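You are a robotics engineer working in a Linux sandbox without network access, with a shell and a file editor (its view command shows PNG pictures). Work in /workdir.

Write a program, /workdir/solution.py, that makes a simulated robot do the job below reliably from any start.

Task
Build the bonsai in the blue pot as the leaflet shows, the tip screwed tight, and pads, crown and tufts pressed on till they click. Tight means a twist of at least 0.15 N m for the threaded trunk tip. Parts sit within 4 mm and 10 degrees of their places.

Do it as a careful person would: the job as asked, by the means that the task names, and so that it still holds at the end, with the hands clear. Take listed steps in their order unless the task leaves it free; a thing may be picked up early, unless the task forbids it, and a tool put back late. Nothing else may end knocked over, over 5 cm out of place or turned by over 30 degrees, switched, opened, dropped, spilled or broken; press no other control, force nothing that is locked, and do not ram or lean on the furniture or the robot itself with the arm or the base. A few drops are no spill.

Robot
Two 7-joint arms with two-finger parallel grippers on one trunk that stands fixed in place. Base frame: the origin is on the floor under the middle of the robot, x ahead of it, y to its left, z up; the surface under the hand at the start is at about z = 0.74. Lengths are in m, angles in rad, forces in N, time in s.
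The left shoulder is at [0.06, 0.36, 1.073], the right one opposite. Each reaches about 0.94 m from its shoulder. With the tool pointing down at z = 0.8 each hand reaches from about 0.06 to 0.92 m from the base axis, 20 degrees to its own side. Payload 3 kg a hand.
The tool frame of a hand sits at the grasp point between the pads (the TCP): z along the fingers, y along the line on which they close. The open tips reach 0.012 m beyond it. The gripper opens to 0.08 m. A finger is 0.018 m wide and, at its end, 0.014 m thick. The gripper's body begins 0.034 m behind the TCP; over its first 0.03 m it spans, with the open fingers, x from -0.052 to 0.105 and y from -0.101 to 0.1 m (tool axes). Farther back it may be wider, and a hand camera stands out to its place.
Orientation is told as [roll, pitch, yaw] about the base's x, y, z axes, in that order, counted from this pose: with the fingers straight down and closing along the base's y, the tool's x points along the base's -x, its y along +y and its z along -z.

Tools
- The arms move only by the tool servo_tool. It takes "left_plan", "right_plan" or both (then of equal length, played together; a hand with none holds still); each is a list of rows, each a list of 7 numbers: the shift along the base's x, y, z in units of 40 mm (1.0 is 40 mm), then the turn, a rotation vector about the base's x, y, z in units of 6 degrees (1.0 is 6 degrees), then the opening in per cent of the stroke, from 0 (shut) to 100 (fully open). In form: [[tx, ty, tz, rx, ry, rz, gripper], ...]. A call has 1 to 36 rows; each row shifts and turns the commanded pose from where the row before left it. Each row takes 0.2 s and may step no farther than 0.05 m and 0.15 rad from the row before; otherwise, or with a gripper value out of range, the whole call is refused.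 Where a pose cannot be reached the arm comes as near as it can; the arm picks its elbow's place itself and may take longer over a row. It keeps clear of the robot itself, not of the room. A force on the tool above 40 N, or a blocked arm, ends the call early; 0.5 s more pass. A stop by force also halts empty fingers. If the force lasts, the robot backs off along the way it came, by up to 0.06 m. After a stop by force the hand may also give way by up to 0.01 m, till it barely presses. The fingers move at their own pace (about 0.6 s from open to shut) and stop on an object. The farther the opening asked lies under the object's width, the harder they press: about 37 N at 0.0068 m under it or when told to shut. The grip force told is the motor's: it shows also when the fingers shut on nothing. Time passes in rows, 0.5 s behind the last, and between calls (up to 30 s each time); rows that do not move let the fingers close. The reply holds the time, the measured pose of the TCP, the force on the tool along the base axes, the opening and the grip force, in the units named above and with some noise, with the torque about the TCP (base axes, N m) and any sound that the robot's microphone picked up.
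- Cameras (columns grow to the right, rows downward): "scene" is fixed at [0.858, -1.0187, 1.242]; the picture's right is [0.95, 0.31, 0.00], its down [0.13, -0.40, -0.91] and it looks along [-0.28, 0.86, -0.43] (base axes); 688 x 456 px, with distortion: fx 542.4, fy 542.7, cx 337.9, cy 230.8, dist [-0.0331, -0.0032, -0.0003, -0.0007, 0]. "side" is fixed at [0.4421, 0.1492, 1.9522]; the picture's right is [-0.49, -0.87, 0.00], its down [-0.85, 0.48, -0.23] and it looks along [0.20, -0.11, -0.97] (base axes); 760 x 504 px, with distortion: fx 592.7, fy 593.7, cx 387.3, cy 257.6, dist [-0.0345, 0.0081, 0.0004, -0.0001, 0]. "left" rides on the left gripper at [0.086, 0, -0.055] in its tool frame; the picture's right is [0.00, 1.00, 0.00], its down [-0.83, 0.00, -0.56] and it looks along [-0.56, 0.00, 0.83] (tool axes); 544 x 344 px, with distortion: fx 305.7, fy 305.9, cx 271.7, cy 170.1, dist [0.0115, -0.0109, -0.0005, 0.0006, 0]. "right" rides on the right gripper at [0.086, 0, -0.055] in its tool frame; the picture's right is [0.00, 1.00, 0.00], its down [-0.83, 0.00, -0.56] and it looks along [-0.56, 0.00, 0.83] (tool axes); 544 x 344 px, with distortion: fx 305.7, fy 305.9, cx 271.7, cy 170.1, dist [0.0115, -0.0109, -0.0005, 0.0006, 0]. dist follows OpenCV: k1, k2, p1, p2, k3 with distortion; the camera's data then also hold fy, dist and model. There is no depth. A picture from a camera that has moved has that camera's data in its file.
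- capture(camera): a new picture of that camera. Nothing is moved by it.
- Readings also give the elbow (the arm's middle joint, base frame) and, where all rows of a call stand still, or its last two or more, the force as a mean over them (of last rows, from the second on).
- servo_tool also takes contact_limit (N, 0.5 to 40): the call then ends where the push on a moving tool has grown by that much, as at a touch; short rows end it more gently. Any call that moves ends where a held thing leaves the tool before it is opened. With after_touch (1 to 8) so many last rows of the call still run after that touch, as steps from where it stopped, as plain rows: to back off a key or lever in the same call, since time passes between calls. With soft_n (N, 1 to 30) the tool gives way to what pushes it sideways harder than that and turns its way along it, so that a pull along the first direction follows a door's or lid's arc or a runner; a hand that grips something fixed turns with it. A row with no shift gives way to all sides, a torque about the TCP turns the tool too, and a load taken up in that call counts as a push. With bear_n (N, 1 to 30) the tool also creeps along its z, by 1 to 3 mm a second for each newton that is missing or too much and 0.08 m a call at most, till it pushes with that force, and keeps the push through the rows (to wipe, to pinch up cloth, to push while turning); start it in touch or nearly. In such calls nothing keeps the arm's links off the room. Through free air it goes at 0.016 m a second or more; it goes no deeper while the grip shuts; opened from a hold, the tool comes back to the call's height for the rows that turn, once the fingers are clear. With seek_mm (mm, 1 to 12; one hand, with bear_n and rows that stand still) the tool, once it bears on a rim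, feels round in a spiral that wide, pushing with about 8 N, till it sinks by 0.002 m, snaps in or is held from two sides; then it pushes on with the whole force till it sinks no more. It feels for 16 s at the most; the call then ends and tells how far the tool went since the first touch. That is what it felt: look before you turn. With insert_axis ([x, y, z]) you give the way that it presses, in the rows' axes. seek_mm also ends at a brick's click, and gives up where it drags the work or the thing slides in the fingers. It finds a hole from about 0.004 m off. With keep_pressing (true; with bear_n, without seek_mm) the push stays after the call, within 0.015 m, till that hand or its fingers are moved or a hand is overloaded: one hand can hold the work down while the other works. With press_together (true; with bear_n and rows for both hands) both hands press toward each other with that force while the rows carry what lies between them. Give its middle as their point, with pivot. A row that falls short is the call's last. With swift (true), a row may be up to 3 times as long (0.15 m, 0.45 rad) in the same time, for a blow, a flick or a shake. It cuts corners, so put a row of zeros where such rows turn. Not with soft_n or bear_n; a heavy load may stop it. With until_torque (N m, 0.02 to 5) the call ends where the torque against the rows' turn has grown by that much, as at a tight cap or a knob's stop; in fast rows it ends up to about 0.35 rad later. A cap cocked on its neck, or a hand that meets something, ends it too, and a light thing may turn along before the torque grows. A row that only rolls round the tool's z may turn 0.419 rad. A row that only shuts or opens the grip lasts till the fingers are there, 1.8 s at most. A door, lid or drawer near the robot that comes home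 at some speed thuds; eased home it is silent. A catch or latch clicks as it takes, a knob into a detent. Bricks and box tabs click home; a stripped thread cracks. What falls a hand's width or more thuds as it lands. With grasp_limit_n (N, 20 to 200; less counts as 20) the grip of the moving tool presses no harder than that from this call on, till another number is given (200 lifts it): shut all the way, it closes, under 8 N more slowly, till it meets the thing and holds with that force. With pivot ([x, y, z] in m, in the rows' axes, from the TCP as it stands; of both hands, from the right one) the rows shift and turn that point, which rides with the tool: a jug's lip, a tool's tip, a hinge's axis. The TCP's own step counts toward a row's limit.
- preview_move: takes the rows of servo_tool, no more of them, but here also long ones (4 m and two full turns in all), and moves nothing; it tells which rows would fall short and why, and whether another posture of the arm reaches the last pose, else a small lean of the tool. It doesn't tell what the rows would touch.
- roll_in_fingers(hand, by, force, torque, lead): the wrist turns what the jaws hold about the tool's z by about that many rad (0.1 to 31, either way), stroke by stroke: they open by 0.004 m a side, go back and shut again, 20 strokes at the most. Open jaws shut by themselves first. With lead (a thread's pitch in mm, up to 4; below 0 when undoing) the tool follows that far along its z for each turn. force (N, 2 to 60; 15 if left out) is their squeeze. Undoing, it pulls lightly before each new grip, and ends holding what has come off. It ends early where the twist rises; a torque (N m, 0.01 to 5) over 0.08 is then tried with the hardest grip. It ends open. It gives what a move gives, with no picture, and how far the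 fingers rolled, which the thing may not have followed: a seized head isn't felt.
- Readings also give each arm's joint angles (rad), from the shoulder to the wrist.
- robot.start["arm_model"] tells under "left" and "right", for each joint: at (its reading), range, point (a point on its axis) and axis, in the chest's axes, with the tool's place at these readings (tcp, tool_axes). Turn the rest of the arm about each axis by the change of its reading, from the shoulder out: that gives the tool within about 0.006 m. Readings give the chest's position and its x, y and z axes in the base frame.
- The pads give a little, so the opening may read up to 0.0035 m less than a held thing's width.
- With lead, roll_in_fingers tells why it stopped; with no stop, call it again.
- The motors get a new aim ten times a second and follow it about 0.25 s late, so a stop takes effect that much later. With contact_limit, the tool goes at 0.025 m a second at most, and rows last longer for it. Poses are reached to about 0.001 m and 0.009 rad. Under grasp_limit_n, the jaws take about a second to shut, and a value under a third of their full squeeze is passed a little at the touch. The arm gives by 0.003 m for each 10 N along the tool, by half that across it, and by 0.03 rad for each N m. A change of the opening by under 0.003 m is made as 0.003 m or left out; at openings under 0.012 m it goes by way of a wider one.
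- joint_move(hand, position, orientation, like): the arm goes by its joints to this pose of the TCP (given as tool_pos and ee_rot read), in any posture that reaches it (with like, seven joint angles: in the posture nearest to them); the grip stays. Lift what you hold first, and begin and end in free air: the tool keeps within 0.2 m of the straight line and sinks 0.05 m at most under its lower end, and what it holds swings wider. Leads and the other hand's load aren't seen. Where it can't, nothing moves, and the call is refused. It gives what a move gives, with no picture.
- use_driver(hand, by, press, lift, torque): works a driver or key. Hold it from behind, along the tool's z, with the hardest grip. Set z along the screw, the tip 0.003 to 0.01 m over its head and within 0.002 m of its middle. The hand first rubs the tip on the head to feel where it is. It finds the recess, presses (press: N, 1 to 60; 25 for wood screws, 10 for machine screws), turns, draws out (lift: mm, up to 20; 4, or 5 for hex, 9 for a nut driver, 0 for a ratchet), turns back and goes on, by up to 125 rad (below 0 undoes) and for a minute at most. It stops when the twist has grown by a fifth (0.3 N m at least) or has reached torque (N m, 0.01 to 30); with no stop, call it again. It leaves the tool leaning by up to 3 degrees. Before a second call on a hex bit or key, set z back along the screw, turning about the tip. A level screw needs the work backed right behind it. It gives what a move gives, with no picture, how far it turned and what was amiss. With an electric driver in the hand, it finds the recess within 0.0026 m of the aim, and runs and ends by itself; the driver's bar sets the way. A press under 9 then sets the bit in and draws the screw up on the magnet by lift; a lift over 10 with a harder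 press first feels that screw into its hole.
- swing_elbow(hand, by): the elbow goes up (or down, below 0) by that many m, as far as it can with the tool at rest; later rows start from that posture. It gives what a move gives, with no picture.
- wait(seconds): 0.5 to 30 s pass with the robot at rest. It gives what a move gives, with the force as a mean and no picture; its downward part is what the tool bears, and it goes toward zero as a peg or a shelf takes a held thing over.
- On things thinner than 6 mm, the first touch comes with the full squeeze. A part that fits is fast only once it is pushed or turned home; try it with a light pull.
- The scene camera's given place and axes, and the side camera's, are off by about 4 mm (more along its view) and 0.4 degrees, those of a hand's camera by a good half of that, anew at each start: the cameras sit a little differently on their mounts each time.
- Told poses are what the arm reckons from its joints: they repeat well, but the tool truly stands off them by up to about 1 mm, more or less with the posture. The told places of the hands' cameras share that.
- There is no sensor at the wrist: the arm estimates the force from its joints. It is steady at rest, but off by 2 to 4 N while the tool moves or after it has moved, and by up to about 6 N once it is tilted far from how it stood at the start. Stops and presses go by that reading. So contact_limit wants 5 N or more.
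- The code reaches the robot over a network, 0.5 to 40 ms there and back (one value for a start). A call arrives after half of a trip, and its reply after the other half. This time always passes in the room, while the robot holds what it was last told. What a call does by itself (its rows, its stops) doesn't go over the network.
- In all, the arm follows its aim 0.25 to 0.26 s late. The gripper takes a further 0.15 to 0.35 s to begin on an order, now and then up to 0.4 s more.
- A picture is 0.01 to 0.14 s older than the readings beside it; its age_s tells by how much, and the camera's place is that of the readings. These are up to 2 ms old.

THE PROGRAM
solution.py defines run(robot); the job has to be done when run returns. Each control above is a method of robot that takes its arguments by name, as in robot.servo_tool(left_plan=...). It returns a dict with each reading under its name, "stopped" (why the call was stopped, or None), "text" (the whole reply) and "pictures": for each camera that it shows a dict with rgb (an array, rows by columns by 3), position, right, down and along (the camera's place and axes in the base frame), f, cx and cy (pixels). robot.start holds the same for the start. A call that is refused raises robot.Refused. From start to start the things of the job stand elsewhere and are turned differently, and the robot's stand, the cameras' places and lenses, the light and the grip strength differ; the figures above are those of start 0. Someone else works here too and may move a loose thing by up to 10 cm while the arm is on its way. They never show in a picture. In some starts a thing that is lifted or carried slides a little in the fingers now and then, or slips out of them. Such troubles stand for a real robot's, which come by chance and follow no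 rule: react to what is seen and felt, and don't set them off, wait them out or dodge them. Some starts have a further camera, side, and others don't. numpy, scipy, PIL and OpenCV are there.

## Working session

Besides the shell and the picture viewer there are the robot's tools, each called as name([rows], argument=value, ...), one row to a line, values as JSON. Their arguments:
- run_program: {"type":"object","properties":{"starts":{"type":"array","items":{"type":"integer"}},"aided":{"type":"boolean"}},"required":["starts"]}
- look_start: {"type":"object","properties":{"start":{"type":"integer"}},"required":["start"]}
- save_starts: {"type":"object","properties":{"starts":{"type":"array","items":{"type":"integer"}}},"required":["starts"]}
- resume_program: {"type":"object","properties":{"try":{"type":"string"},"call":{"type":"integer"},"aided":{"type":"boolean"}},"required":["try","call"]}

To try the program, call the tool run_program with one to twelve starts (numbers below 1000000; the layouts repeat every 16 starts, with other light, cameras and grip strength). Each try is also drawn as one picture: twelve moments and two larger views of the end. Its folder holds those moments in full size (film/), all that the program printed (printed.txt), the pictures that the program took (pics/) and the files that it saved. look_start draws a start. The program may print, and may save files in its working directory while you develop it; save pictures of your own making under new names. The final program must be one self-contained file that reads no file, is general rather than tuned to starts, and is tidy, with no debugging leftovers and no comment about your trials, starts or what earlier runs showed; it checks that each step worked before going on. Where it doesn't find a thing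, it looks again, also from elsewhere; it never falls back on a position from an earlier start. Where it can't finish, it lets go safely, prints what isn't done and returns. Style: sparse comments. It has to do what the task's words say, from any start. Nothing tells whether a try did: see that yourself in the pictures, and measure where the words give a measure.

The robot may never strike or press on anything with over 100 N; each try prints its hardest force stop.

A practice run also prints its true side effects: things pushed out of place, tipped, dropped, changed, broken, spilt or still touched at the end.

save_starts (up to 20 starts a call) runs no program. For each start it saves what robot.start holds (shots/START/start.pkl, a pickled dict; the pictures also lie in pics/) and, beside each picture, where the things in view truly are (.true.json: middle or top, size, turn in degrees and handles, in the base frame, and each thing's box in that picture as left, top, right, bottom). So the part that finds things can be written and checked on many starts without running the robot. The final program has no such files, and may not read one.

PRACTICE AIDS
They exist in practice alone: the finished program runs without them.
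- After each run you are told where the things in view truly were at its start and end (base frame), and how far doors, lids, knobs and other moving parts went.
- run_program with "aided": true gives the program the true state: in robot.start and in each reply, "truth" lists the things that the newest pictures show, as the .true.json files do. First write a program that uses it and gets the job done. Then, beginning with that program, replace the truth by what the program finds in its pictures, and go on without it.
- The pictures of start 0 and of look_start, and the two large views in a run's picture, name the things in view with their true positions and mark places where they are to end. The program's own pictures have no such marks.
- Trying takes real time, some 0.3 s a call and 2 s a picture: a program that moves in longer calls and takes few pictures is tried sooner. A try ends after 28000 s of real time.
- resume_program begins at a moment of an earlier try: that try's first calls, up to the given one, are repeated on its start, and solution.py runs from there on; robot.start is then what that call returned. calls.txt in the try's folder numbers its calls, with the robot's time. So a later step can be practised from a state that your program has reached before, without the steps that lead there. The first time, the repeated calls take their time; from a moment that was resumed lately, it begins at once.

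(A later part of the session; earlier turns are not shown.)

View /workdir/runs/054_start120/film.png

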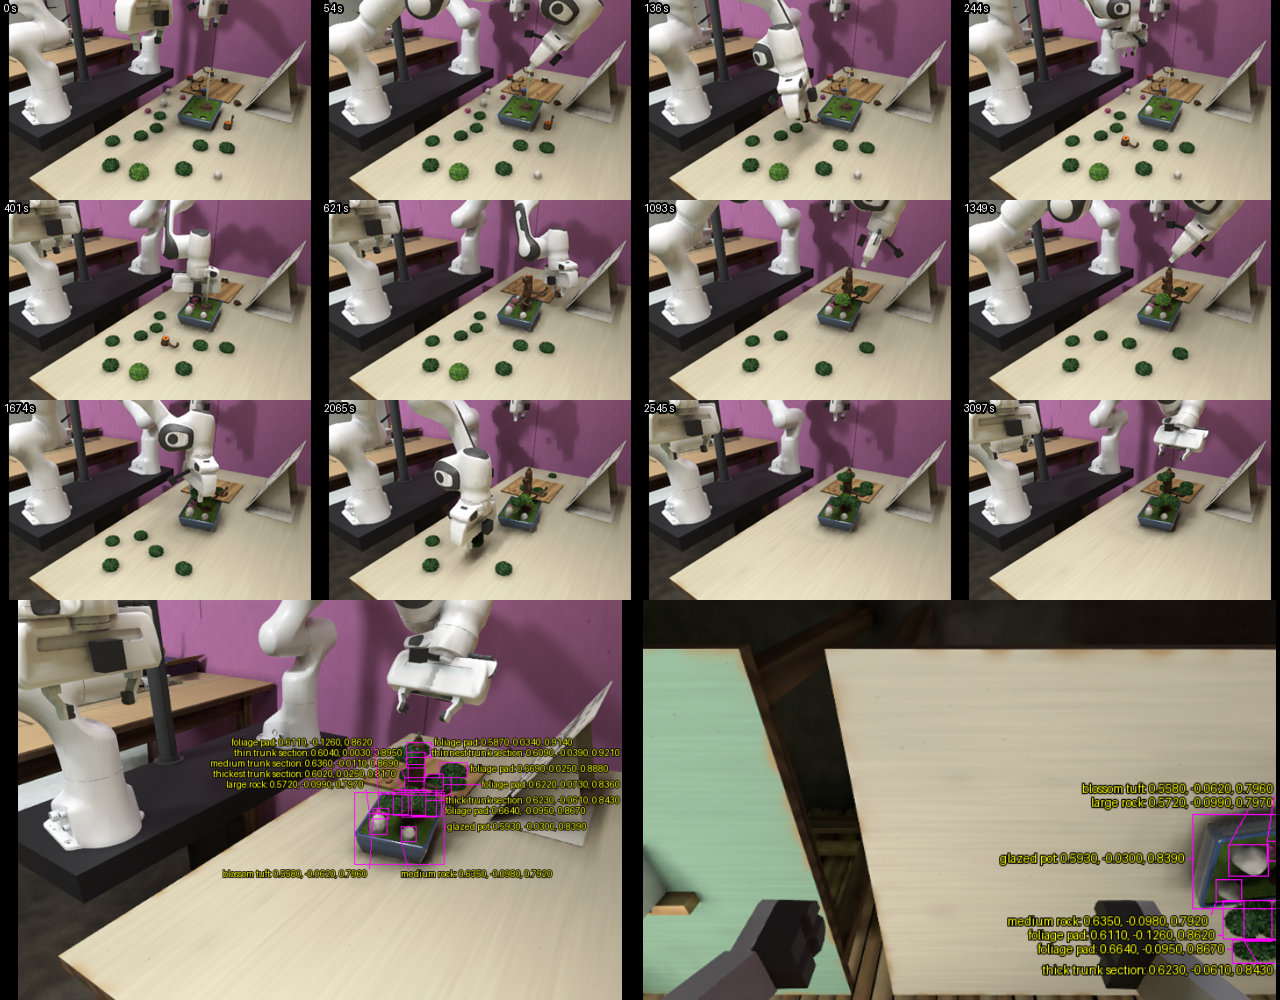

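```bash
cd /workdir; wc -l src/*.py; cat src/i_job.py
```

```text
   112 src/a_base.py
   252 src/b_models.py
   257 src/c_view.py
   115 src/d_arm.py
   220 src/e_hand.py
   338 src/f_find.py
   202 src/g_bench.py
   209 src/h_plan.py
   691 src/i_job.py
  2396 total


# ---------------------------------------------------------------- the job

SURVEY = [(0.40, 0.42, -22), (0.58, 0.42, -18), (0.62, 0.42, 12), (0.62, 0.24, 12), (0.62, 0.08, -15), (0.40, 0.10, -22)]
SURVEY_HEIGHT = 0.34
AWKWARD, FEASIBLE = 2.0, 9.0  # costs of a plan; for an awkward one the bare pot is rather shifted
POT_SHIFTS, SEAT_MARGIN = (0.04, 0.08, 0.12), 0.0015
THREAD_LEAD, THREAD_TURN, TIGHT = 1.5, 27, 0.18  # mm, rad, N m
ATTEMPTS = 10


class Builder:
    def __init__(self, robot):
        readings = dict(robot.start)
        self.hands = [Hand(robot, name, readings) for name in HANDS]
        self.bench, self.steps = Bench(), leaflet_steps()
        self.pot_home = None
        for hand in self.hands:
            hand.off_limits = self.other(hand).bulk(self.other(hand).home)

    # -- getting about

    def other(self, hand):
        return self.hands[hand is self.hands[0]]

    def park(self, hand):
        if norm(difference(hand.tool, hand.home)) > 0.02:
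            hand.travel(hand.home, self.bench.balls(), self.bench.floor)

    def move(self, hand, goal):
        self.park(self.other(hand))
        hand.travel(goal, self.bench.balls(), self.bench.floor)

    # -- looking

    def survey(self):
        views = {hand: [] for hand in self.hands}
        for hand in self.hands:
            hand.opening = OPEN
            for x, y, pitch in SURVEY:
                self.move(hand, facing((x, hand.side * y, self.bench.floor + SURVEY_HEIGHT), 0, pitch))
                views[hand].append(hand.look())
            hand.gain[:] = 1 / table_colour(views[hand])
        return sum(views.values(), [])

    def look_round(self, hand, point, distance, count):
        """Pictures of a point from reachable poses that differ as much as they can."""
        bench, sight = self.bench, apply(hand.camera, UP * distance)
        tools = [facing((0, 0, 0), yaw, pitch) for yaw in range(0, 360, 20) for pitch in (-35, -15, 10)]
        tools = np.array([shifted(T, point - apply(T, sight)) for T in tools])
        costs = hand.rate(tools, OPEN, bench.balls() + [0, 0, 0, 0.015], bench.floor + 0.08, 0)
        tools, chosen = tools[costs < max(0.6, np.sort(costs)[2 * count])], []
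        while len(chosen) < min(count, len(tools)):
            chosen.append(max(tools, key=lambda T: min(norm(difference(T, U)[3:]) for U in chosen or tools[:1])))
        views = []
        for T in sorted(chosen, key=lambda T: hand.chain.solve(T[None])[0][0, 6]):
            self.move(hand, T)
            views.append(hand.look())
        return views

    def calibrate(self, survey):
        """Learns how the hand cameras really sit, from pictures of the pot and of the fingers."""
        bench, mounts = self.bench, [hand.mount for hand in self.hands]
        views = sum((self.look_round(hand, apply(bench.pot, UP * 0.1), 0.235, 4) for hand in self.hands[::-1]), [])
        views += [view for view in survey if view.inside(view.project(bench.pot[:3, 3]), 30)]
        model, hidden, pot = bench.pot_model(), bench.masks(views), bench.pot
        for fingers in (False, True):
            pot = fit_pose(model, pot, views, doubt(0.005, 0.003, 0.003, 0.05), (8, 8, 6, 4, 3, 2), hidden, mounts, fingers).T
        if sum(fit_pose(model, pot, [view], np.full(6, 1e-4), (2,), [mask]).belied(0.4)
               for view, mask in zip(views, hidden)) > 1:
            for mount in mounts:
                mount[:] = 0
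            raise Trouble("the pot moved while it was looked at")
        bench.floor = pot[2, 3]
        bench.pot = self.pot_home = pose(yawed(heading(pot[:3, 0])), pot[:3, 3])

    def take_stock(self):
        """Finds the pot and all loose parts afresh."""
        bench, before, views = self.bench, self.bench.pot, self.survey()
        bench.map_fixtures(views)
        if not bench.find_pot(views):
            raise Trouble("the pot was not found")
        if self.pot_home is None:
            self.calibrate(views)
        elif norm(bench.pot[:2, 3] - before[:2, 3]) > 0.02:
            self.pot_home = bench.pot
        wanted, closer = Counter(step.kind for step in self.steps if step not in bench.built), []
        bench.find_parts(views, wanted)
        if wanted - bench.count():
            closer = sum((self.look_round(hand, apply(bench.pot, UP * 0.09), 0.25, 4) for hand in self.hands[::-1]), [])
            self.refit_pot(closer)
            bench.find_parts(views + closer, wanted)
        for part in [part for part in bench.loose if not part.sure and part.kind not in (*SECTIONS, "tip")]:
            self.inspect(part)
        for kind in wanted - bench.count() if closer else ():
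            self.search_pot(kind, closer)

    def retake_stock(self):
        """Takes stock in the midst of plans that rest on the pot's place."""
        home = self.pot_home
        self.take_stock()
        if self.pot_home is not home:
            raise Trouble("the pot has been moved")

    def inspect(self, part):
        """Looks closely at which way up a part lies."""
        bench, middle = self.bench, apply(part.T, middle_of(part.kind))
        views = self.look_round(self.hands[int(middle[1] < 0)], middle, 0.19, 3)
        if views:
            middles = [middle, *(middle + ring(0, 0, 0, 0.006, 4))] if part.kind in HOLLOWS else [middle]
            fit = fit_posture(part.kind, middles, views, bench.masks(views, bench.pot_bodies()))
            part.sure, xy = tilt_of(fit.T) < 0.2, fit.T[:2, 3]
            part.T = resting(part.kind, xy, bench.floor_at(xy)) if part.sure else fit.T
            if fit.share() < 0.35:
                bench.loose.remove(part)

    def search_pot(self, kind, views):
        """Looks on the pot for a part that is missing from the table; it may have dropped into its place."""
        bench, step = self.bench, self.steps[len(self.bench.built)]
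        if kind == step.kind and kind not in LEAFY:
            bench.built.append(step)
            if self.sits(step, views, 0.002, step.entry * (kind == "tip")):
                return
            bench.built.remove(step)
        fit = bench.find_perched(kind, views)
        if fit.share() > 0.55:
            T = max(fit.T, grounded(kind, fit.T, bench.floor + MOSS * MM), key=lambda T: T[2, 3])
            bench.loose.append(Part(kind, T, perched=True))

    def refit_part(self, part, views):
        bench, T = self.bench, part.T
        free = part.kind in SECTIONS or part.perched or tilt_of(T) > 0.1
        spread = doubt(0.004, 0.003, 0.06, 0.1) if free else doubt(0.004, 0.0005, 0.005, 0.001)
        hidden = bench.masks(views, bench.tree_bodies() if part.perched else bench.pot_bodies())
        fit = fit_pose(part.model, T, views, spread, (10, 6, 4, 3), hidden)
        if fit.belied(0.25 if part.kind in HOLLOWS else 0.45):
            raise Trouble(f"the {part.kind} is not where it was")
        part.T = fit.T if part.kind in SECTIONS else untwisted(fit.T, T)

    def refit_pot(self, views):
        bench, fit = self.bench, self.bench.fit_pot(views)
        if fit.latest > 80 and fit.belied(0.33):
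            raise Trouble("the pot is not where it was")
        bench.pot = pose(yawed(heading(fit.T[:3, 0])), [*fit.T[:2, 3], bench.floor])
        return fit.T

    def refit_built(self, step, pot, views, across=0.0007, height=0.0007):
        """Fits a built part; of a section it notes how it is turned on the rod."""
        model, hidden = self.bench.pot_model(step), self.bench.masks(views)
        starts = [pot @ step.place @ pose(yawed(yaw)) for yaw in (0, -0.05, 0.05)] if step.kind in SECTIONS else [pot @ step.seat]
        fit = fit_best(model, starts, views, hidden, doubt(across, height, 0.006, 0.03), (8, 5, 3, 2))
        if step.kind in SECTIONS and fit.share(BARK) > 0.45:
            step.askew = np.clip(difference(fit.T, pot @ step.place)[5], -0.08, 0.08)
        return fit

    def refit_seat(self, step, views):
        """The pose of a step's seat as the pictures from above show it."""
        views = [view for view in views if view.camera[2, 2] < -0.1]
        pot = self.refit_pot(views)
        if step.on is not None:
            fit = self.refit_built(step.on, pot, views)
            pot = fit.T @ inverse(step.on.seat) if fit.share() > 0.4 else pot
        return pot @ step.seat

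    @staticmethod
    def fit_held(hand, start, view):
        kind = hand.part.kind
        spread = [0.003, 0.001, 0.003, 0.02, 0.08, 0.02] if kind in SECTIONS else [0.003, 0.001, 0.003, 0.01, 0.05, 0.01]
        search = [view.from_tool()], None, np.array(spread), (14, 10, 6, 4, 3)
        model = hand.part.model
        fit = fit_best(model, [start], *search)
        if fit.belied(0.7):
            slides = [shifted(pose(turn([0, sag, 0])) @ start, -hand.tool[2, :3] * drop * MM)
                      for drop in (-5, 0, 5, 10, 15) for sag in ((0, -0.17, 0.17) if kind in SECTIONS else (0,))]
            slid = fit_best(model, slides, *search)
            fit = slid if slid.share() > fit.share() + 0.1 else fit
        if fit.belied(0.4):
            raise Trouble(f"the {kind} has shifted in the fingers")
        return fit.T if kind in SECTIONS else untwisted(fit.T, start)

    def refit_hold(self, hand, view):
        """Corrects the held part's pose; a round part's uneven outline only tells how far it has slid."""
        kind, seen = hand.part.kind, self.fit_held(hand, hand.seen, view)
        if kind in SECTIONS:
            hand.hold = hand.seen = seen
        elif norm(difference(seen, hand.seen)[:3]) > (0.0045 if kind in HOLLOWS else 0.0023):
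            hand.hold, hand.seen = seen @ inverse(hand.seen) @ hand.hold, seen
        if kind in HOLLOWS:
            foot = fit_pose(foot_model(kind), hand.hold, [view.from_tool()], doubt(0.002, 0.002, 0.001, 0.001),
                            (14, 10, 6, 4, 3, 2))
            if len(foot.seen) > 15 and foot.share() > 0.75:
                hand.hold = pose(hand.hold[:3, :3], foot.T[:3, 3])
        view.load = kind, hand.hold

    # -- planning

    def ahead(self, part, step):
        """The obstacles as they will be when the step's turn comes."""
        bench, index = self.bench, self.steps.index(step)
        gone = {step.kind for step in self.steps[len(bench.built):index]} - {step.kind for step in self.steps[index:]}
        return bench.balls([part] + [other for other in bench.loose if other.kind in gone], self.steps[:index])

    def at_part(self, part, balls):
        return Visit(equivalents(part.kind, part.T), balls, self.bench.floor)

    def at_seat(self, step, balls, pot=None):
        seat = (self.bench.pot if pot is None else pot) @ step.seat
        return Visit(equivalents(step.kind, seat), balls, self.bench.floor, PLAY_TO_LEAVE, step.entry)

    def plan(self, part, step, enough=0.0):
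        balls, options = self.ahead(part, step), [] if part.astray else holds(part.kind, step.entry)
        return plan_carry(self.hands, options, self.at_part(part, balls), self.at_seat(step, balls), enough=enough)

    def serves(self, pot, thing, limit, margin):
        """Whether, with the pot there, a part can be picked up, or a seat be reached at that cost and with that margin."""
        bench = self.bench
        if isinstance(thing, Part):
            balls = np.vstack([bench.balls(bench.loose, pot=pot), placed(pot, POT_BALLS) + [0, 0, 0, 0.003]])
            return plan_carry(self.hands, holds(thing.kind), self.at_part(thing, balls), enough=FEASIBLE) is not None
        pot = shifted(pot, [3 * margin, 0, 0])
        balls = bench.balls(bench.loose, self.steps[:self.steps.index(thing)], pot) + [0, 0, 0, margin]
        plan = plan_carry(self.hands, holds(thing.kind, thing.entry), self.at_seat(thing, balls, pot), enough=limit)
        return plan is not None and plan.cost < limit

    def first_serving(self, pots, things, limit=FEASIBLE, margin=0.0):
        for pot in pots:
            failed = next((thing for thing in things if not self.serves(pot, thing, limit, margin)), None)
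            if failed is None:
                return pot
            things = [failed] + [thing for thing in things if thing is not failed]
        return None

    # -- carrying

    def take(self, part, plan):
        """Picks the part up; False where the closer look shows that the plan won't do."""
        hand, hold, bench, views = plan.hand, plan.hold, self.bench, []
        part.T, hand.opening = plan.start, hold.width + PLAY_TO_PICK
        self.move(hand, shifted(part.T @ inverse(hold.T), UP * HIGH))
        for height in (LOW, 0.03):
            views.append(hand.look())
            self.refit_part(part, views)
            tool = part.T @ inverse(hold.T)
            if not hand.clears(tool, bench.balls([part]), bench.floor):
                return False
            hand.settle(shifted(tool, UP * height))
        if hand.feel(tool) > 0.003:
            bench.snags = np.vstack([bench.snags, hand.fingertips()])
            raise Trouble(f"the fingers met something beside the {part.kind}")
        hand.settle(tool)
        hand.jaws(0)
        if not min(hold.width, GRIPS[part.kind][1] * MM) - 0.009 < hand.width < hold.width + 0.003:
            hand.jaws(hold.width + PLAY_TO_PICK)
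            raise Trouble(f"the grip missed the {part.kind}")
        hand.part, hand.hold, hand.gripped = part, inverse(hand.tool) @ part.T, hand.width
        hand.hold[1, 3] = hold.T[1, 3]
        bench.loose.remove(part)
        hand.seen = hand.hold
        bench.snags = bench.snags[:0]
        rod = apply(bench.pot, np.r_[ROD, STUD_TOP] * MM) - part.T[:3, 3]
        hand.rise(0.04 + max(rod[2], 0) * (norm(rod[:2]) < 0.01), 0.008)
        return True

    @staticmethod
    def let_go(hand):
        hand.jaws(hand.width + PLAY_TO_LEAVE + 0.003)
        hand.part = None

    def set_down(self, hand, goal):
        part, tool = hand.part, goal @ inverse(hand.hold)
        self.move(hand, shifted(tool, UP * LOW))
        spare = hand_height(tool[None], hand.width)[0] - self.bench.floor - 0.001
        hand.feel(shifted(tool, -UP * min(0.004 if part.astray else 0.001, spare)))
        hand.check_load()
        part.sure, part.perched = not part.astray, False
        part.T = grounded(part.kind, hand.tool @ hand.hold, self.bench.floor)
        self.bench.loose.append(part)
        self.let_go(hand)
        hand.rise(LOW, 0.01)

    def lay_down(self, hand, tilts):
        """Sets the held part down wherever the hand can."""
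        bench, part, regions = self.bench, hand.part, (STAGE, (0.55, 0.4 * hand.side))
        spots = np.vstack([bench.free_spots(part, tilt, near) for near, tilt in product(regions, tilts)])
        costs = hand.rate(spots @ inverse(hand.hold), hand.width + 0.01, bench.balls(), bench.floor, LOW)
        if np.isinf(costs).all():
            raise Trouble(f"no spot to lay the {part.kind} down")
< truncated lines 300-391 >
...re(swept, views):
                return plan
            self.retake_stock()

    def shift_pot(self, goal):
        """Lifts the pot a little and sets it down at the goal, or back again where it doesn't stand flat there."""
        bench, way = self.bench, difference(goal, self.bench.pot)
        plan = norm(way[:3]) + 0.1 * abs(way[5]) > 0.01 and self.reach_for_pot(goal)
        if not plan:
            return
        hand, hold, opening = plan.hand, inverse(plan.hold.T), plan.hand.opening
        hand.settle(shifted(bench.pot @ hold, UP * LOW))
        hand.feel(bench.pot @ hold)
        hand.jaws(0)
        if not plan.hold.width - 0.006 < hand.width < plan.hold.width + 0.002:
            raise Trouble("the grip missed the pot")
        for end in (goal, bench.pot):
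            way = [nudged(bench.pot, difference(end, bench.pot) * t) @ hold for t in np.linspace(0, 1, 11)]
            hand.rise(0.008, CREEP)
            hand.follow(*((shifted(T, UP * 0.008), SLOW) for T in way[1:]))
            hand.feel(way[-1])
            bench.pot = nudged(end, difference(hand.tool, way[-1]) * [1, 1, 0, 0, 0, 1])
            if hand.width < 0.002 or not bench.fit_pot([hand.look()]).belied(0.55):
                break
        hand.jaws(opening)
        hand.rise(LOW, 0.01)
        self.refit_pot([hand.look()])
        if norm(bench.pot[:3, 3] - goal[:3, 3]) > 0.015:
            raise Trouble("the pot did not get to its new place")

    def unbar(self, part):
        """Shifts the pot off a part that it bars, and takes the part out from behind it."""
        bench, place = self.bench, part.T[:3, 3].copy()
        spot = self.first_serving(chain([bench.pot], bench.pot_spots(bench.pot, POT_SHIFTS)), [part])
        if spot is not None and spot is not bench.pot:
            self.shift_pot(spot)
            for _ in range(3):
                if part not in bench.loose or norm(part.T[:3, 3] - place) > 0.02 or not self.free_up(part, None):
                    break

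    def place_pot(self, fussy):
        """Shifts the pot, not far from its home, where it bars a part or has a seat out of reach or, if fussy, nearly so."""
        bench, steps = self.bench, self.steps[len(self.bench.built):]
        for part in bench.near_pot():
            self.unbar(part)
        near_home = norm(bench.pot[:3, 3] - self.pot_home[:3, 3]) < POT_SHIFTS[0] + 0.004
        stay = bench.pot if near_home or bench.built else self.pot_home
        # the bare stud is a poor handle, so before the tip only its own seat counts
        things = steps[:1] if steps[0].kind == "tip" else [step for step in steps if step.kind not in SECTIONS]
        things += [part for part in bench.near_pot() if part.T[0, 3] > bench.pot[0, 3] - 0.05]
        demands = [(POT_SHIFTS[:1], AWKWARD, SEAT_MARGIN), (POT_SHIFTS, FEASIBLE, SEAT_MARGIN)] if fussy else []
        for radii, limit, margin in demands + [((), FEASIBLE, 0), (POT_SHIFTS, FEASIBLE, SEAT_MARGIN), (POT_SHIFTS, FEASIBLE, 0)]:
            spot = self.first_serving(chain([stay], bench.pot_spots(self.pot_home, radii)), things, limit, margin)
            if spot is not None:
                break
        self.shift_pot(stay if spot is None else spot)
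        bench.reserved = bench.reserved[:0]

    def make_room(self):
        """Rights the parts that have tumbled, and moves aside those that the growing tree would hem in."""
        bench = self.bench
        for _ in range(6):
            if not any(self.free_up(part, None) for part in bench.loose[:] if part.astray):
                break
        for step in {step.kind: step for step in self.steps[len(bench.built) + 1:]}.values():
            for part in bench.parts(step.kind):
                for _ in range(4):
                    if part not in bench.loose or self.plan(part, step, FEASIBLE) or not self.free_up(part, step):
                        break

    def fetch(self, step):
        """Picks up a part for the step, moving it or its neighbours aside where one grasp won't do."""
        for _ in range(6):
            parts = self.bench.parts(step.kind)[:3]
            if not parts:
                raise Trouble(f"no {step.kind} was found")
            part, plan = next(((part, plan) for part in parts for plan in [self.plan(part, step)] if plan), (None, None))
            if plan and self.take(part, plan):
                return plan
            if not plan and not any(self.free_up(part, step) for part in parts):
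                break
        self.bench.snags = self.bench.snags[:0]
        raise Trouble(f"no grasp takes the {step.kind} to its place")

    # -- assembling

    def bring(self, step, plan):
        """Takes the held part to just above its entry; returns the part's pose when seated."""
        hand, bench, views = plan.hand, self.bench, []
        self.move(hand, shifted(plan.goal @ inverse(hand.hold), UP * (step.entry + HIGH)))
        for height in (LOW, 0.014):
            views.append(hand.look())
            self.refit_hold(hand, views[-1])
            seat = self.refit_seat(step, views)
            goal = seat if step.kind in SECTIONS else untwisted(seat, plan.goal)
            if not hand.clears(shifted(goal @ inverse(hand.hold), UP * (plan.hold.drop + 0.002)), bench.balls(), bench.floor):
                raise Trouble(f"this hold of the {step.kind} leaves the hand no room")
            hand.settle(shifted(goal @ inverse(hand.hold), UP * (step.entry + height)))
        return goal

    @staticmethod
    def lower(hand, goal, by):
        """Lowers the held part till it touches or is `by` above the goal; returns its height above the goal."""
        if height_over(hand, goal) > by:
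            hand.feel(shifted(hand.aim, UP * (by - height_over(hand, goal))))
        hand.check_load()
        return height_over(hand, goal)

    def seat_rock(self, hand, step, goal):
        """Feels for the hollow, always next to the deepest spot so far."""
        untried = [np.zeros(3), *ring(0, 0, 0, 1.8, 6), *ring(0, 0, 0, 3.5, 12)]
        deepest, offsets, heights = untried[0], [], []
        for _ in range(6):
            offsets.append(untried.pop(np.linalg.norm(untried - deepest, axis=1).argmin()))
            hand.settle(shifted(goal @ inverse(hand.hold), offsets[-1] * MM + UP * (step.entry + 0.008)))
            heights.append(self.lower(hand, goal, -0.002))
            if heights[-1] < 0.003:
                return True
            hand.rise(0.012, SLOW)
            if abs(hand.width - hand.gripped) > 0.002:
                raise Trouble(f"the {step.kind} has turned in the fingers")
            self.refit_hold(hand, hand.look())
            deepest = offsets[np.argmin(heights + 0.0002 * np.linalg.norm(offsets, axis=1))]
        return False

    def press_on(self, hand, step, goal):
        hand.clicked = False
        self.lower(hand, goal, -0.002)
        for force in (19, 24, 29):
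            if not hand.clicked and height_over(hand, goal) > -0.008:
                hand.check_load()
                hand.press(force, seek=6 * (height_over(hand, goal) > 0.004))
        on_peg = norm(difference(hand.tool @ hand.hold, goal)[:2]) < 0.005 and height_over(hand, goal) < 0.003
        return hand.clicked or on_peg and hand.feel(shifted(hand.tool, UP * 0.012)) > 0.005

    def thread(self, hand, step, goal, drop):
        for _ in range(3):
            if self.lower(hand, goal, drop or -0.002) < drop + 0.003:
                return True
            hand.press(9, seek=3)
        return False

    def stand_tip(self, hand, step, goal):
        if self.lower(hand, goal, 0.003) > step.entry - 0.0025:
            hand.press(8, seek=3)
        return -0.002 < height_over(hand, goal) < step.entry - 0.0025

    def screw_tip(self, step):
        bench, opening = self.bench, 0.04
        tools = shifted(bench.pot @ step.seat, UP * 0.004) @ YAWS @ inverse(pose(DOWNWARD, UP * 0.017))
        costs = [hand.rate(tools, opening + 0.005, bench.balls(), bench.floor, HIGH) for hand in self.hands]
        hand, cost = min(zip(self.hands, costs), key=lambda pair: np.sort(pair[1])[:18].clip(0, 3).sum())
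        tool = tools[cost.argmin()]
        hand.opening = opening
        self.move(hand, shifted(tool, UP * LOW))
        tool[:2, 3] = self.refit_seat(step, [hand.look()])[:2, 3]
        hand.settle(shifted(tool, UP * 0.03))
        hand.feel(tool)
        hand.settle(tool)
        hand.jaws(0)
        if not 0.02 < hand.width < 0.029:
            bench.built.remove(step)
            raise Trouble("the tip is not on the stud")
        turned = 0.0
        for squeeze in (26, 26, 35, 50, 50):
            for _ in range(3):
                reply = hand.note(hand.robot.roll_in_fingers(hand=hand.name, by=max(THREAD_TURN + 3 - turned, 8),
                                                             lead=THREAD_LEAD, torque=TIGHT + 0.04))
                turned += reply["fingers rolled"]
                if reply["stopped"] or turned > THREAD_TURN:
                    break
            stops = 0
            for torque in (TIGHT + 0.1, TIGHT, TIGHT, TIGHT):
                if stops < 2:
                    hand.jaws(opening)
                    hand.turn_wrist(hand.chain.range[6].mean())
                    stops += hand.twist(torque, squeeze)
            hand.opening = opening
            hand.play([np.zeros(6)], grasp_limit_n=200)
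            hand.turn_wrist(hand.chain.range[6].mean())
            if stops == 2:
                hand.rise(LOW)
                return hand
        raise Trouble("the tip did not get tight")

    def insert(self, plan, step, goal):
        """Puts the held part home; tells whether it went."""
        if step.kind in SECTIONS:
            return self.thread(plan.hand, step, goal, plan.hold.drop)
        way = self.seat_rock if step.kind in HOLLOWS else self.stand_tip if step.kind == "tip" else self.press_on
        return way(plan.hand, step, goal)

    def place(self, step):
        step.askew = 0.0
        plan = self.fetch(step)
        hand = plan.hand
        for _ in range(3):
            goal = self.bring(step, plan)
            home = self.insert(plan, step, goal)
            if home:
                self.let_go(hand)
                self.bench.built.append(step)
            hand.rise(max(step.entry - height_over(hand, goal), 0) + LOW, 0.01)
            if home:
                return hand
        raise Trouble(f"the {step.name} did not go home")

    def straighten(self, step):
        """Turns a section to the middle of its play: the jaws shut on a twig's end where that belongs."""
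        bench = self.bench
        for _ in range(2):
            if abs(step.askew) * max(norm(nodes[-1][:2]) for nodes in SECTIONS[step.kind][3]) < 1.8:
                return
            visit = Visit((bench.pot @ step.place)[None], bench.balls(), bench.floor, 0.024)
            plan = plan_carry(self.hands, swinging_holds(step.kind), visit)
            if plan is None:
                return
            hand = plan.hand
            hand.opening = plan.hold.width + visit.play
            self.move(hand, shifted(plan.goal @ inverse(plan.hold.T), UP * LOW))
            tool = self.refit_pot([hand.look()]) @ step.place @ inverse(plan.hold.T)
            hand.settle(shifted(tool, UP * 0.02))
            if hand.feel(tool) < 0.003:
                hand.settle(tool)
                hand.jaws(plan.hold.width - 0.001)
                hand.jaws(plan.hold.width + visit.play)
                step.askew = 0.0
            hand.rise(HIGH, 0.01)
            self.confirm(hand, step)

    def sits(self, step, views, across, above=0.0):
        """Whether the pictures show a built part in its place, or at most that far above it."""
        pot = self.refit_pot(views)
        fit = self.refit_built(step, pot, views, across, 0.004)
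        miss = difference(fit.T, pot @ step.seat)[:3]
        miss[2] -= np.clip(miss[2], 0, above + 0.0025 * (step.kind in SECTIONS))
        return fit.share() > (0.68 if step.kind in HOLLOWS else 0.55) and norm(miss) < 0.0035

    def confirm(self, hand, step):
        """Checks that a part sits in its place, in doubt also from elsewhere."""
        views, seat = [hand.look()], (self.bench.pot @ step.seat)[:3, 3]
        if not self.sits(step, views, 0.0007) and not self.sits(step, self.look_round(hand, seat, 0.2, 3) + views, 0.002):
            if step.kind != "tip":
                self.bench.built.remove(step)
            raise Trouble(f"the {step.name} does not sit in its place")

    def do(self, step):
        if step not in self.bench.built:
            hand = self.place(step)
            if step.kind in HOLLOWS or step.kind in SECTIONS:
                self.confirm(hand, step)
        if step.kind in SECTIONS:
            self.straighten(step)
        if step.kind == "tip":
            self.confirm(self.screw_tip(step), step)

    def free_hands(self):
        """Backs both hands out and lays down what they still hold."""
        bench = self.bench
        for hand in self.hands:
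            if hand.lost:
                hand.part = None
            if not hand.part and not hand.opening:
                hand.opening = max(hand.width + 0.01, 0.03)
                hand.play([np.zeros(6)], grasp_limit_n=200)
            if hand.tool[2, 3] < bench.floor + 0.26:
                hand.rise(bench.floor + 0.26 - hand.tool[2, 3])
            if hand.part:
                try:
                    self.lay_down(hand, {0, None})
                except Trouble:
                    hand.feel(shifted(hand.tool, UP * (bench.floor + 0.012 - hand.tool[2, 3])))
                    self.let_go(hand)
                    hand.rise(0.25)

    def attempt(self, step, fresh):
        """Tries a step till it is done, taking stock after each trouble; tells whether it is."""
        for count in range(ATTEMPTS):
            try:
                if not fresh:
                    self.free_hands()
                    self.take_stock()
                    if step not in self.bench.built:
                        self.place_pot(fussy=not self.bench.built or count > 3)
                    self.make_room()
                self.do(step)
                return True
            except Exception as trouble:
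                print(f"{step.name}: {trouble}")
                fresh = False
        return False

    def build(self):
        done = 0
        while done < len(self.steps) and self.attempt(self.steps[done], fresh=done > 0):
            done += 1
        try:
            self.free_hands()
            for hand in self.hands:
                self.park(hand)
        except Exception as trouble:
            print(f"While withdrawing: {trouble}")
        missing = [step.name for step in self.steps[done:]]
        print("Not done: " + ", ".join(missing) if missing else "The bonsai is built.")


def height_over(hand, goal):
    return (hand.tool @ hand.hold)[2, 3] - goal[2, 3]


def run(robot):
    Builder(robot).build()
```

```bash
cd /workdir; sed -n 298,393p src/i_job.py; cat src/e_hand.py
```

```text
        taker.travel(backed(tool, APART), np.vstack([bench.balls(), giver.bulk(giver.tool)]), bench.floor)
        try:
            taker.settle(backed(tool, 0.03))
            if taker.feel(tool) > 0.003:
                raise Trouble(f"the hands met beside the {part.kind}")
            taker.jaws(0)
            if not hold.width - 0.009 < taker.width < hold.width + 0.003:
                taker.jaws(hold.width + PLAY_TO_PICK)
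                raise Trouble(f"the second hand missed the {part.kind}")
            taker.part, taker.hold, taker.seen, taker.gripped = part, hold.T, hold.T, taker.width
            self.let_go(giver)
        finally:
            empty = giver if taker.part else taker
            full = self.other(empty)
            empty.go(backed(empty.tool, APART), 0.01)
            empty.travel(empty.home, np.vstack([bench.balls(), full.bulk(full.tool)]), bench.floor)

    def turn_over(self, part):
        """Stands a tumbled part up by passing it from hand to hand; tells whether there is a way to."""
        plans = plan_handover(self.hands, part.kind, self.at_part(part, self.bench.balls([part])))
        if plans and self.take(part, plans[0]):
            self.hand_over(plans[0].hand, plans[1])
            self.lay_down(plans[1].hand, [0])
            self.retake_stock()
        return bool(plans)

    def move_aside(self, part, step=None):
        """Takes a part to a free spot, given a step to one from which it can go to its seat; tells whether it did."""
        bench, kind, balls = self.bench, part.kind, self.bench.balls([part])
        if tilt_of(part.T) > 2.3 and part.tumbled:
            return self.turn_over(part)
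        for tilt in part.rests:
            spots = Visit(bench.free_spots(part, tilt), balls, bench.floor, PLAY_TO_LEAVE)
            plan = len(spots.poses) and plan_carry(self.hands, holds(kind), self.at_part(part, balls), spots)
            if plan:
                break
        if not plan and part.tumbled:
            return self.turn_over(part)
        if plan and step and not part.astray:
            served = spots.poses[np.isfinite(spots.costs(plan.hand, plan.hold))]
            later = self.ahead(part, step)
            starts = Visit(np.vstack([equivalents(kind, T)[:36:9] for T in served]), later, bench.floor)
            onward = plan_carry(self.hands, holds(kind, step.entry), starts, self.at_seat(step, later))
            if onward:
                spots.poses = equivalents(kind, onward.start)
                plan = plan_carry(self.hands, holds(kind), self.at_part(part, balls), spots) or plan
            elif norm(plan.goal[:2, 3] - part.T[:2, 3]) < 0.12:
                return False
        if plan and self.take(part, plan):
            self.set_down(plan.hand, plan.goal)
            if tilt or kind in SECTIONS or not part.sure:
                self.retake_stock()
        return bool(plan)

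    def free_up(self, part, step):
        """Moves the part to a better spot, or else a neighbour out of its way; tells whether it did."""
        if self.move_aside(part, step):
            return True
        plan = plan_carry(self.hands, holds(part.kind), self.at_part(part, self.bench.balls(self.bench.loose)))
        for other in self.bench.loose[:] if plan else ():
            visit = Visit(plan.start[None], placed(other.T, BALLS[other.kind]), self.bench.floor)
            if other is not part and np.isinf(visit.costs(plan.hand, plan.hold)[0]) and self.move_aside(other):
                return True
        return False

    def reach_for_pot(self, goal):
        """Clears the pot's way to the goal and brings a hand over it; returns that hand's plan, or None."""
        bench, swept = self.bench, self.bench.swept(goal)
        bench.reserved = np.vstack([bench.reserved, swept])
        for rechecked in (False, True):
            for _ in range(8):
                if not any(map(self.move_aside, bench.in_way(swept))):
                    break
            visits = [Visit(T[None], bench.balls(bench.loose, pot=T), bench.floor, 0.02) for T in (bench.pot, goal)]
            plan = plan_carry(self.hands, pot_holds(bench.built), *visits)
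            if bench.in_way(swept) or not plan:
                return None
            views = self.look_round(plan.hand, goal[:3, 3], 0.3, 2)
            plan.hand.opening = plan.hold.width + 0.02
            self.move(plan.hand, shifted(bench.pot @ inverse(plan.hold.T), UP * LOW))
            views.append(plan.hand.look())
            self.refit_pot(views[-1:])
            if rechecked or bench.looks_bare(swept, views):
                return plan
            self.retake_stock()

    def shift_pot(self, goal):
        """Lifts the pot a little and sets it down at the goal, or back again where it doesn't stand flat there."""
        bench, way = self.bench, difference(goal, self.bench.pot)
        plan = norm(way[:3]) + 0.1 * abs(way[5]) > 0.01 and self.reach_for_pot(goal)
        if not plan:
            return
        hand, hold, opening = plan.hand, inverse(plan.hold.T), plan.hand.opening
        hand.settle(shifted(bench.pot @ hold, UP * LOW))
        hand.feel(bench.pot @ hold)
        hand.jaws(0)


# ---------------------------------------------------------------- one arm with its hand and camera

FAST, SLOW, CREEP = 0.04, 0.005, 0.002  # m a row
TOUCH = 8.0
OPEN = 0.08


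class Trouble(Exception):
    """A step went wrong and has to be begun afresh."""


class Hand:
    def __init__(self, robot, name, readings):
        self.robot, self.name, self.readings = robot, name, readings
        chest = pose(np.array(robot.start["chest axes"]).T, robot.start["chest position"])
        self.chain = Chain(robot.start["arm_model"][name], chest)
        self.side = 1 if name == "left" else -1
        self.home, self.off_limits = facing((0.33, self.side * 0.48, 1.08)), np.zeros((0, 4))
        self.mount, self.gain = np.zeros(7), np.ones(3)
        self.aim, self.opening = self.tool, OPEN
        self.part = self.hold = self.seen = None  # what is held, its pose in the tool frame, and as the camera has it
        self.gripped, self.clicked = 0.0, False
        self.camera = inverse(self.tool) @ self.view(robot.start["pictures"][name]).told

    @property
    def tool(self):
        R = Rotation.from_euler("xyz", self.readings[self.name + "_ee_rot"]).as_matrix()
        return pose(R @ DOWNWARD, self.readings[self.name + "_tool_pos"])

    @property
    def width(self):
        return self.readings[self.name + "_gripper_width"]

    @property
    def joints(self):
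        """The joints' readings; a shoulder that has flipped over is told as its twin that stands the same."""
        q = np.array(self.readings[self.name + "_joint angles"])
        if abs(q[0]) + abs(q[2]) > np.pi:
            q[:3] = q[0] - np.pi * np.sign(q[0]), -q[1], q[2] - np.pi * np.sign(q[2])
        return q

    @property
    def lost(self):
        return self.part is not None and self.width < max(self.gripped - 0.009, 0.002)

    def check_load(self):
        if self.lost:
            raise Trouble(f"the {self.part.kind} slipped out")

    def note(self, reply):
        self.readings.update(reply)
        self.clicked |= any(sound in str(reply.get("heard")) for sound in ("snap", "click"))
        if reply["stopped"]:
            self.aim = self.tool
        if self.part is not None and "left the tool" in str(reply["stopped"]):
            self.gripped = np.inf
        return reply

    def play(self, steps, **options):
        rows = [[*map(float, d[:3] / 0.04), *map(float, np.degrees(d[3:]) / 6), float(100 * self.opening / OPEN)]
                for d in steps]
        for first in range(0, len(rows), 36):
            reply = self.note(self.robot.servo_tool(**{self.name + "_plan": rows[first:first + 36]}, **options))
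            if reply["stopped"]:
                break
        return reply

    def follow(self, *legs, **options):
        """Goes straight from pose to pose; each leg is a pose and the length of its rows."""
        lag = difference(self.tool, self.aim)
        at, steps = nudged(self.aim, lag * (0.3 if norm(lag[:3]) < 0.002 else 1)), []
        for T, step in legs:
            d = difference(T, at)
            n = int(max(1, np.ceil(norm(d[:3]) / step), np.ceil(norm(d[3:]) / 0.14)))
            at, steps = T, steps + [d / n] * n
        self.aim = at
        return self.play(steps, **options)

    def go(self, T, step=FAST):
        self.go_through((T, step))

    def go_through(self, *legs):
        stopped = self.follow(*legs)["stopped"]
        self.check_load()
        if stopped:
            raise Trouble(f"the {self.name} arm met something")

    def settle(self, T):
        for _ in range(3):
            self.go(T, 0.015)
            if norm(difference(self.tool, T)[:3]) < 0.0006:
                break

    def feel(self, T):
        """Goes to T slowly, ending at a touch; tells how far it stayed off."""
        way = T[:3, 3] - self.tool[:3, 3]
        near = [(shifted(T, -unit(way) * 0.014), SLOW)] if norm(way) > 0.018 else []
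        self.follow(*near, (T, CREEP), contact_limit=TOUCH)
        return norm(T[:3, 3] - self.tool[:3, 3])

    def rise(self, by, step=0.015):
        self.go(shifted(self.tool, UP * by), step)

    def jaws(self, opening):
        self.opening = min(opening, OPEN)
        self.play([np.zeros(6)])

    def press(self, force, seek=0):
        """Bears straight down, feeling round for a hole if asked."""
        options = {"seek_mm": seek} if seek else {}
        self.play([np.zeros(6)] * (3 if seek else 7), bear_n=force, insert_axis=[0, 0, -1], **options)
        self.aim = self.tool

    def twist(self, torque, squeeze):
        """Grips and turns clockwise a little; tells whether the twist grew to that torque."""
        self.opening = 0.0
        self.play([np.zeros(6)], grasp_limit_n=squeeze)
        reply = self.play([np.r_[0, 0, 0, -0.05 * UP]] * 14, until_torque=torque)
        self.aim = self.tool
        return "torque" in str(reply["stopped"])

    def turn_wrist(self, angle):
        """Turns the last joint to that reading."""
        by, axis = angle - self.joints[6], self.chain.forward(self.joints[None])[1][0, 6]
        rows = int(abs(by) / 0.14) + 1
        self.play([np.r_[0, 0, 0, axis * by / rows]] * rows)
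        self.aim = self.tool

    def view(self, picture):
        return View(picture, self.mount, self.gain, self.tool, self.width, self.part and (self.part.kind, self.hold))

    def look(self):
        return self.view(self.robot.capture(camera=self.name)["pictures"][self.name])

    def bulk(self, tool):
        """The hand and forearm at that pose as an obstacle to the other arm."""
        body = balls_at(apply(tool, [[0.02, y, z] for y in (-0.06, 0.06) for z in (-0.04, -0.12)]), 0.09)
        return np.vstack([body, self.chain.links(self.chain.solve(tool[None])[0], 0.1)[0]])

    def rate(self, tools, width, balls, floor, top):
        """The cost of coming down on each pose from `top` above it: tight room, strained joints and a far reach count."""
        room, slack = np.full((2, len(tools)), 1.0)
        balls = np.vstack([balls, self.off_limits + [0, 0, 0, 0.03]])
        alive = np.flatnonzero((hand_height(tools, width) > floor + 0.0012) & self.chain.within_reach(tools))
        for rise in (0, top, *np.arange(0.012, top, 0.018)):
            poses = pose(None, UP * rise) @ tools[alive]
            room[alive] = np.minimum(room[alive], hand_gap(poses, width, balls) + 0.002 * (rise == 0))
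            alive, poses = alive[room[alive] > 0.0028], poses[room[alive] > 0.0028]
            if len(alive) and rise in (0, top):
                postures, spare = self.chain.solve(poses)
                slack[alive] = np.minimum(slack[alive], spare)
                room[alive] = np.minimum(room[alive], self.arm_gap(postures, balls, floor, 0.15))
                alive = alive[(room[alive] > 0.0028) & (slack[alive] > 0.1)]
        cost = np.full(len(tools), np.inf)
        cost[alive] = (0.8 * ramp(room, 0.008, 0.003) + 0.1 * ramp(room, 0.03, 0) + 0.7 * ramp(slack, 0.5, 0.1)
                       + ramp(-self.side * tools[:, 1, 3], 0.05, 0.4)
                       + ramp(np.abs(tools[:, 1, 3] - 0.25 * tools[:, 1, 2]), 0.6, 0.8))[alive]
        return cost

    def clears(self, tool, balls, floor):
        tools = np.array([tool, shifted(tool, UP * 0.02)])
        width = self.opening or self.width
        return hand_height(tools, width)[0] > floor and hand_gap(tools, width, balls).min() > -0.0005

    def fingertips(self):
        """Balls just beyond the ends of the fingers."""
        return balls_at(apply(self.tool, [[0, s * (self.width / 2 + 0.007), 0.012] for s in (-1, 1)]) - UP * 0.003, 0.004)

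    def arm_gap(self, postures, balls, floor, swivel):
        links = self.chain.links(postures, swivel)
        return np.minimum(ball_gap(links, balls[balls[:, 2] > floor + 0.03]), links[..., 2].min(1) - floor - 0.09) - 0.005

    def travel(self, goal, balls, floor):
        """Goes up, across by the joints and down, no higher than it takes to keep clear."""
        best, width, balls = None, max(self.width, self.opening), np.vstack([balls, self.off_limits])
        for height in floor + np.arange(0.06, 0.45, 0.03):
            ends = np.array([shifted(T, UP * max(0, height - T[2, 3])) for T in (self.tool, goal)])
            first, last = self.chain.solve(ends[:1], self.joints)[0], self.chain.solve(ends[1:])[0]
            postures = first + np.linspace(0, 1, int(np.abs(last - first).max() / 0.03) + 3)[:, None] * (last - first)
            tools = self.chain.forward(postures)[0]
            room = np.min([hand_gap(tools, width, balls), hand_height(tools, width) - floor,
                           self.arm_gap(postures, balls, floor, 0.3)], 0)
            if self.part is not None:
                load = np.array([placed(T @ self.hold, BALLS[self.part.kind]) for T in tools])
                room = np.minimum(room, np.minimum(ball_gap(load, balls), load[..., 2].min(1) - floor - 0.02))
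            along = np.linalg.norm(tools[:, None, :3, 3] - ends[:, :3, 3], axis=-1).min(1)
            turned = np.minimum(*(np.abs(postures - q).max(1) for q in (first, last)))
            spare = (room - np.minimum(0.002 + 0.5 * along + 0.05 * turned, 0.022)).min()
            if best is None or spare > best[0]:
                best = spare, tools
            if spare > 0:
                break
        spare, tools = best
        if spare < -0.015:
            raise Trouble(f"no clear way for the {self.name} arm")
        self.run_through(tools, goal)

    def raise_elbow(self):
        """Brings the elbow back up where the arm has drifted from the posture that its plans assume."""
        planned = self.chain.forward(self.chain.solve(self.tool[None])[0])[2][0, 3]
        for _ in range(3):
            off = planned - self.readings[self.name + "_elbow"]
            if norm(off) > 0.035 and off[2] > 0.003:
                self.note(self.robot.swing_elbow(hand=self.name, by=0.15))

    def run_through(self, tools, goal):
        way = [tools[0]]
        for T, after in zip(tools[1:], tools[2:]):
            d = difference(after, way[-1])
            if norm(d[:3]) > FAST or norm(d[3:]) > 0.14:
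                way.append(T)
        self.go_through((way[0], 0.03), *((T, FAST) for T in way + [tools[-1]]))
        self.raise_elbow()
        if norm(difference(self.tool, goal)[:3]) > 0.002:
            self.go(goal, 0.025)
        miss = difference(self.tool, goal)
        if norm(miss[:3]) > 0.006 or norm(miss[3:]) > 0.05:
            raise Trouble(f"the {self.name} arm fell short")
```

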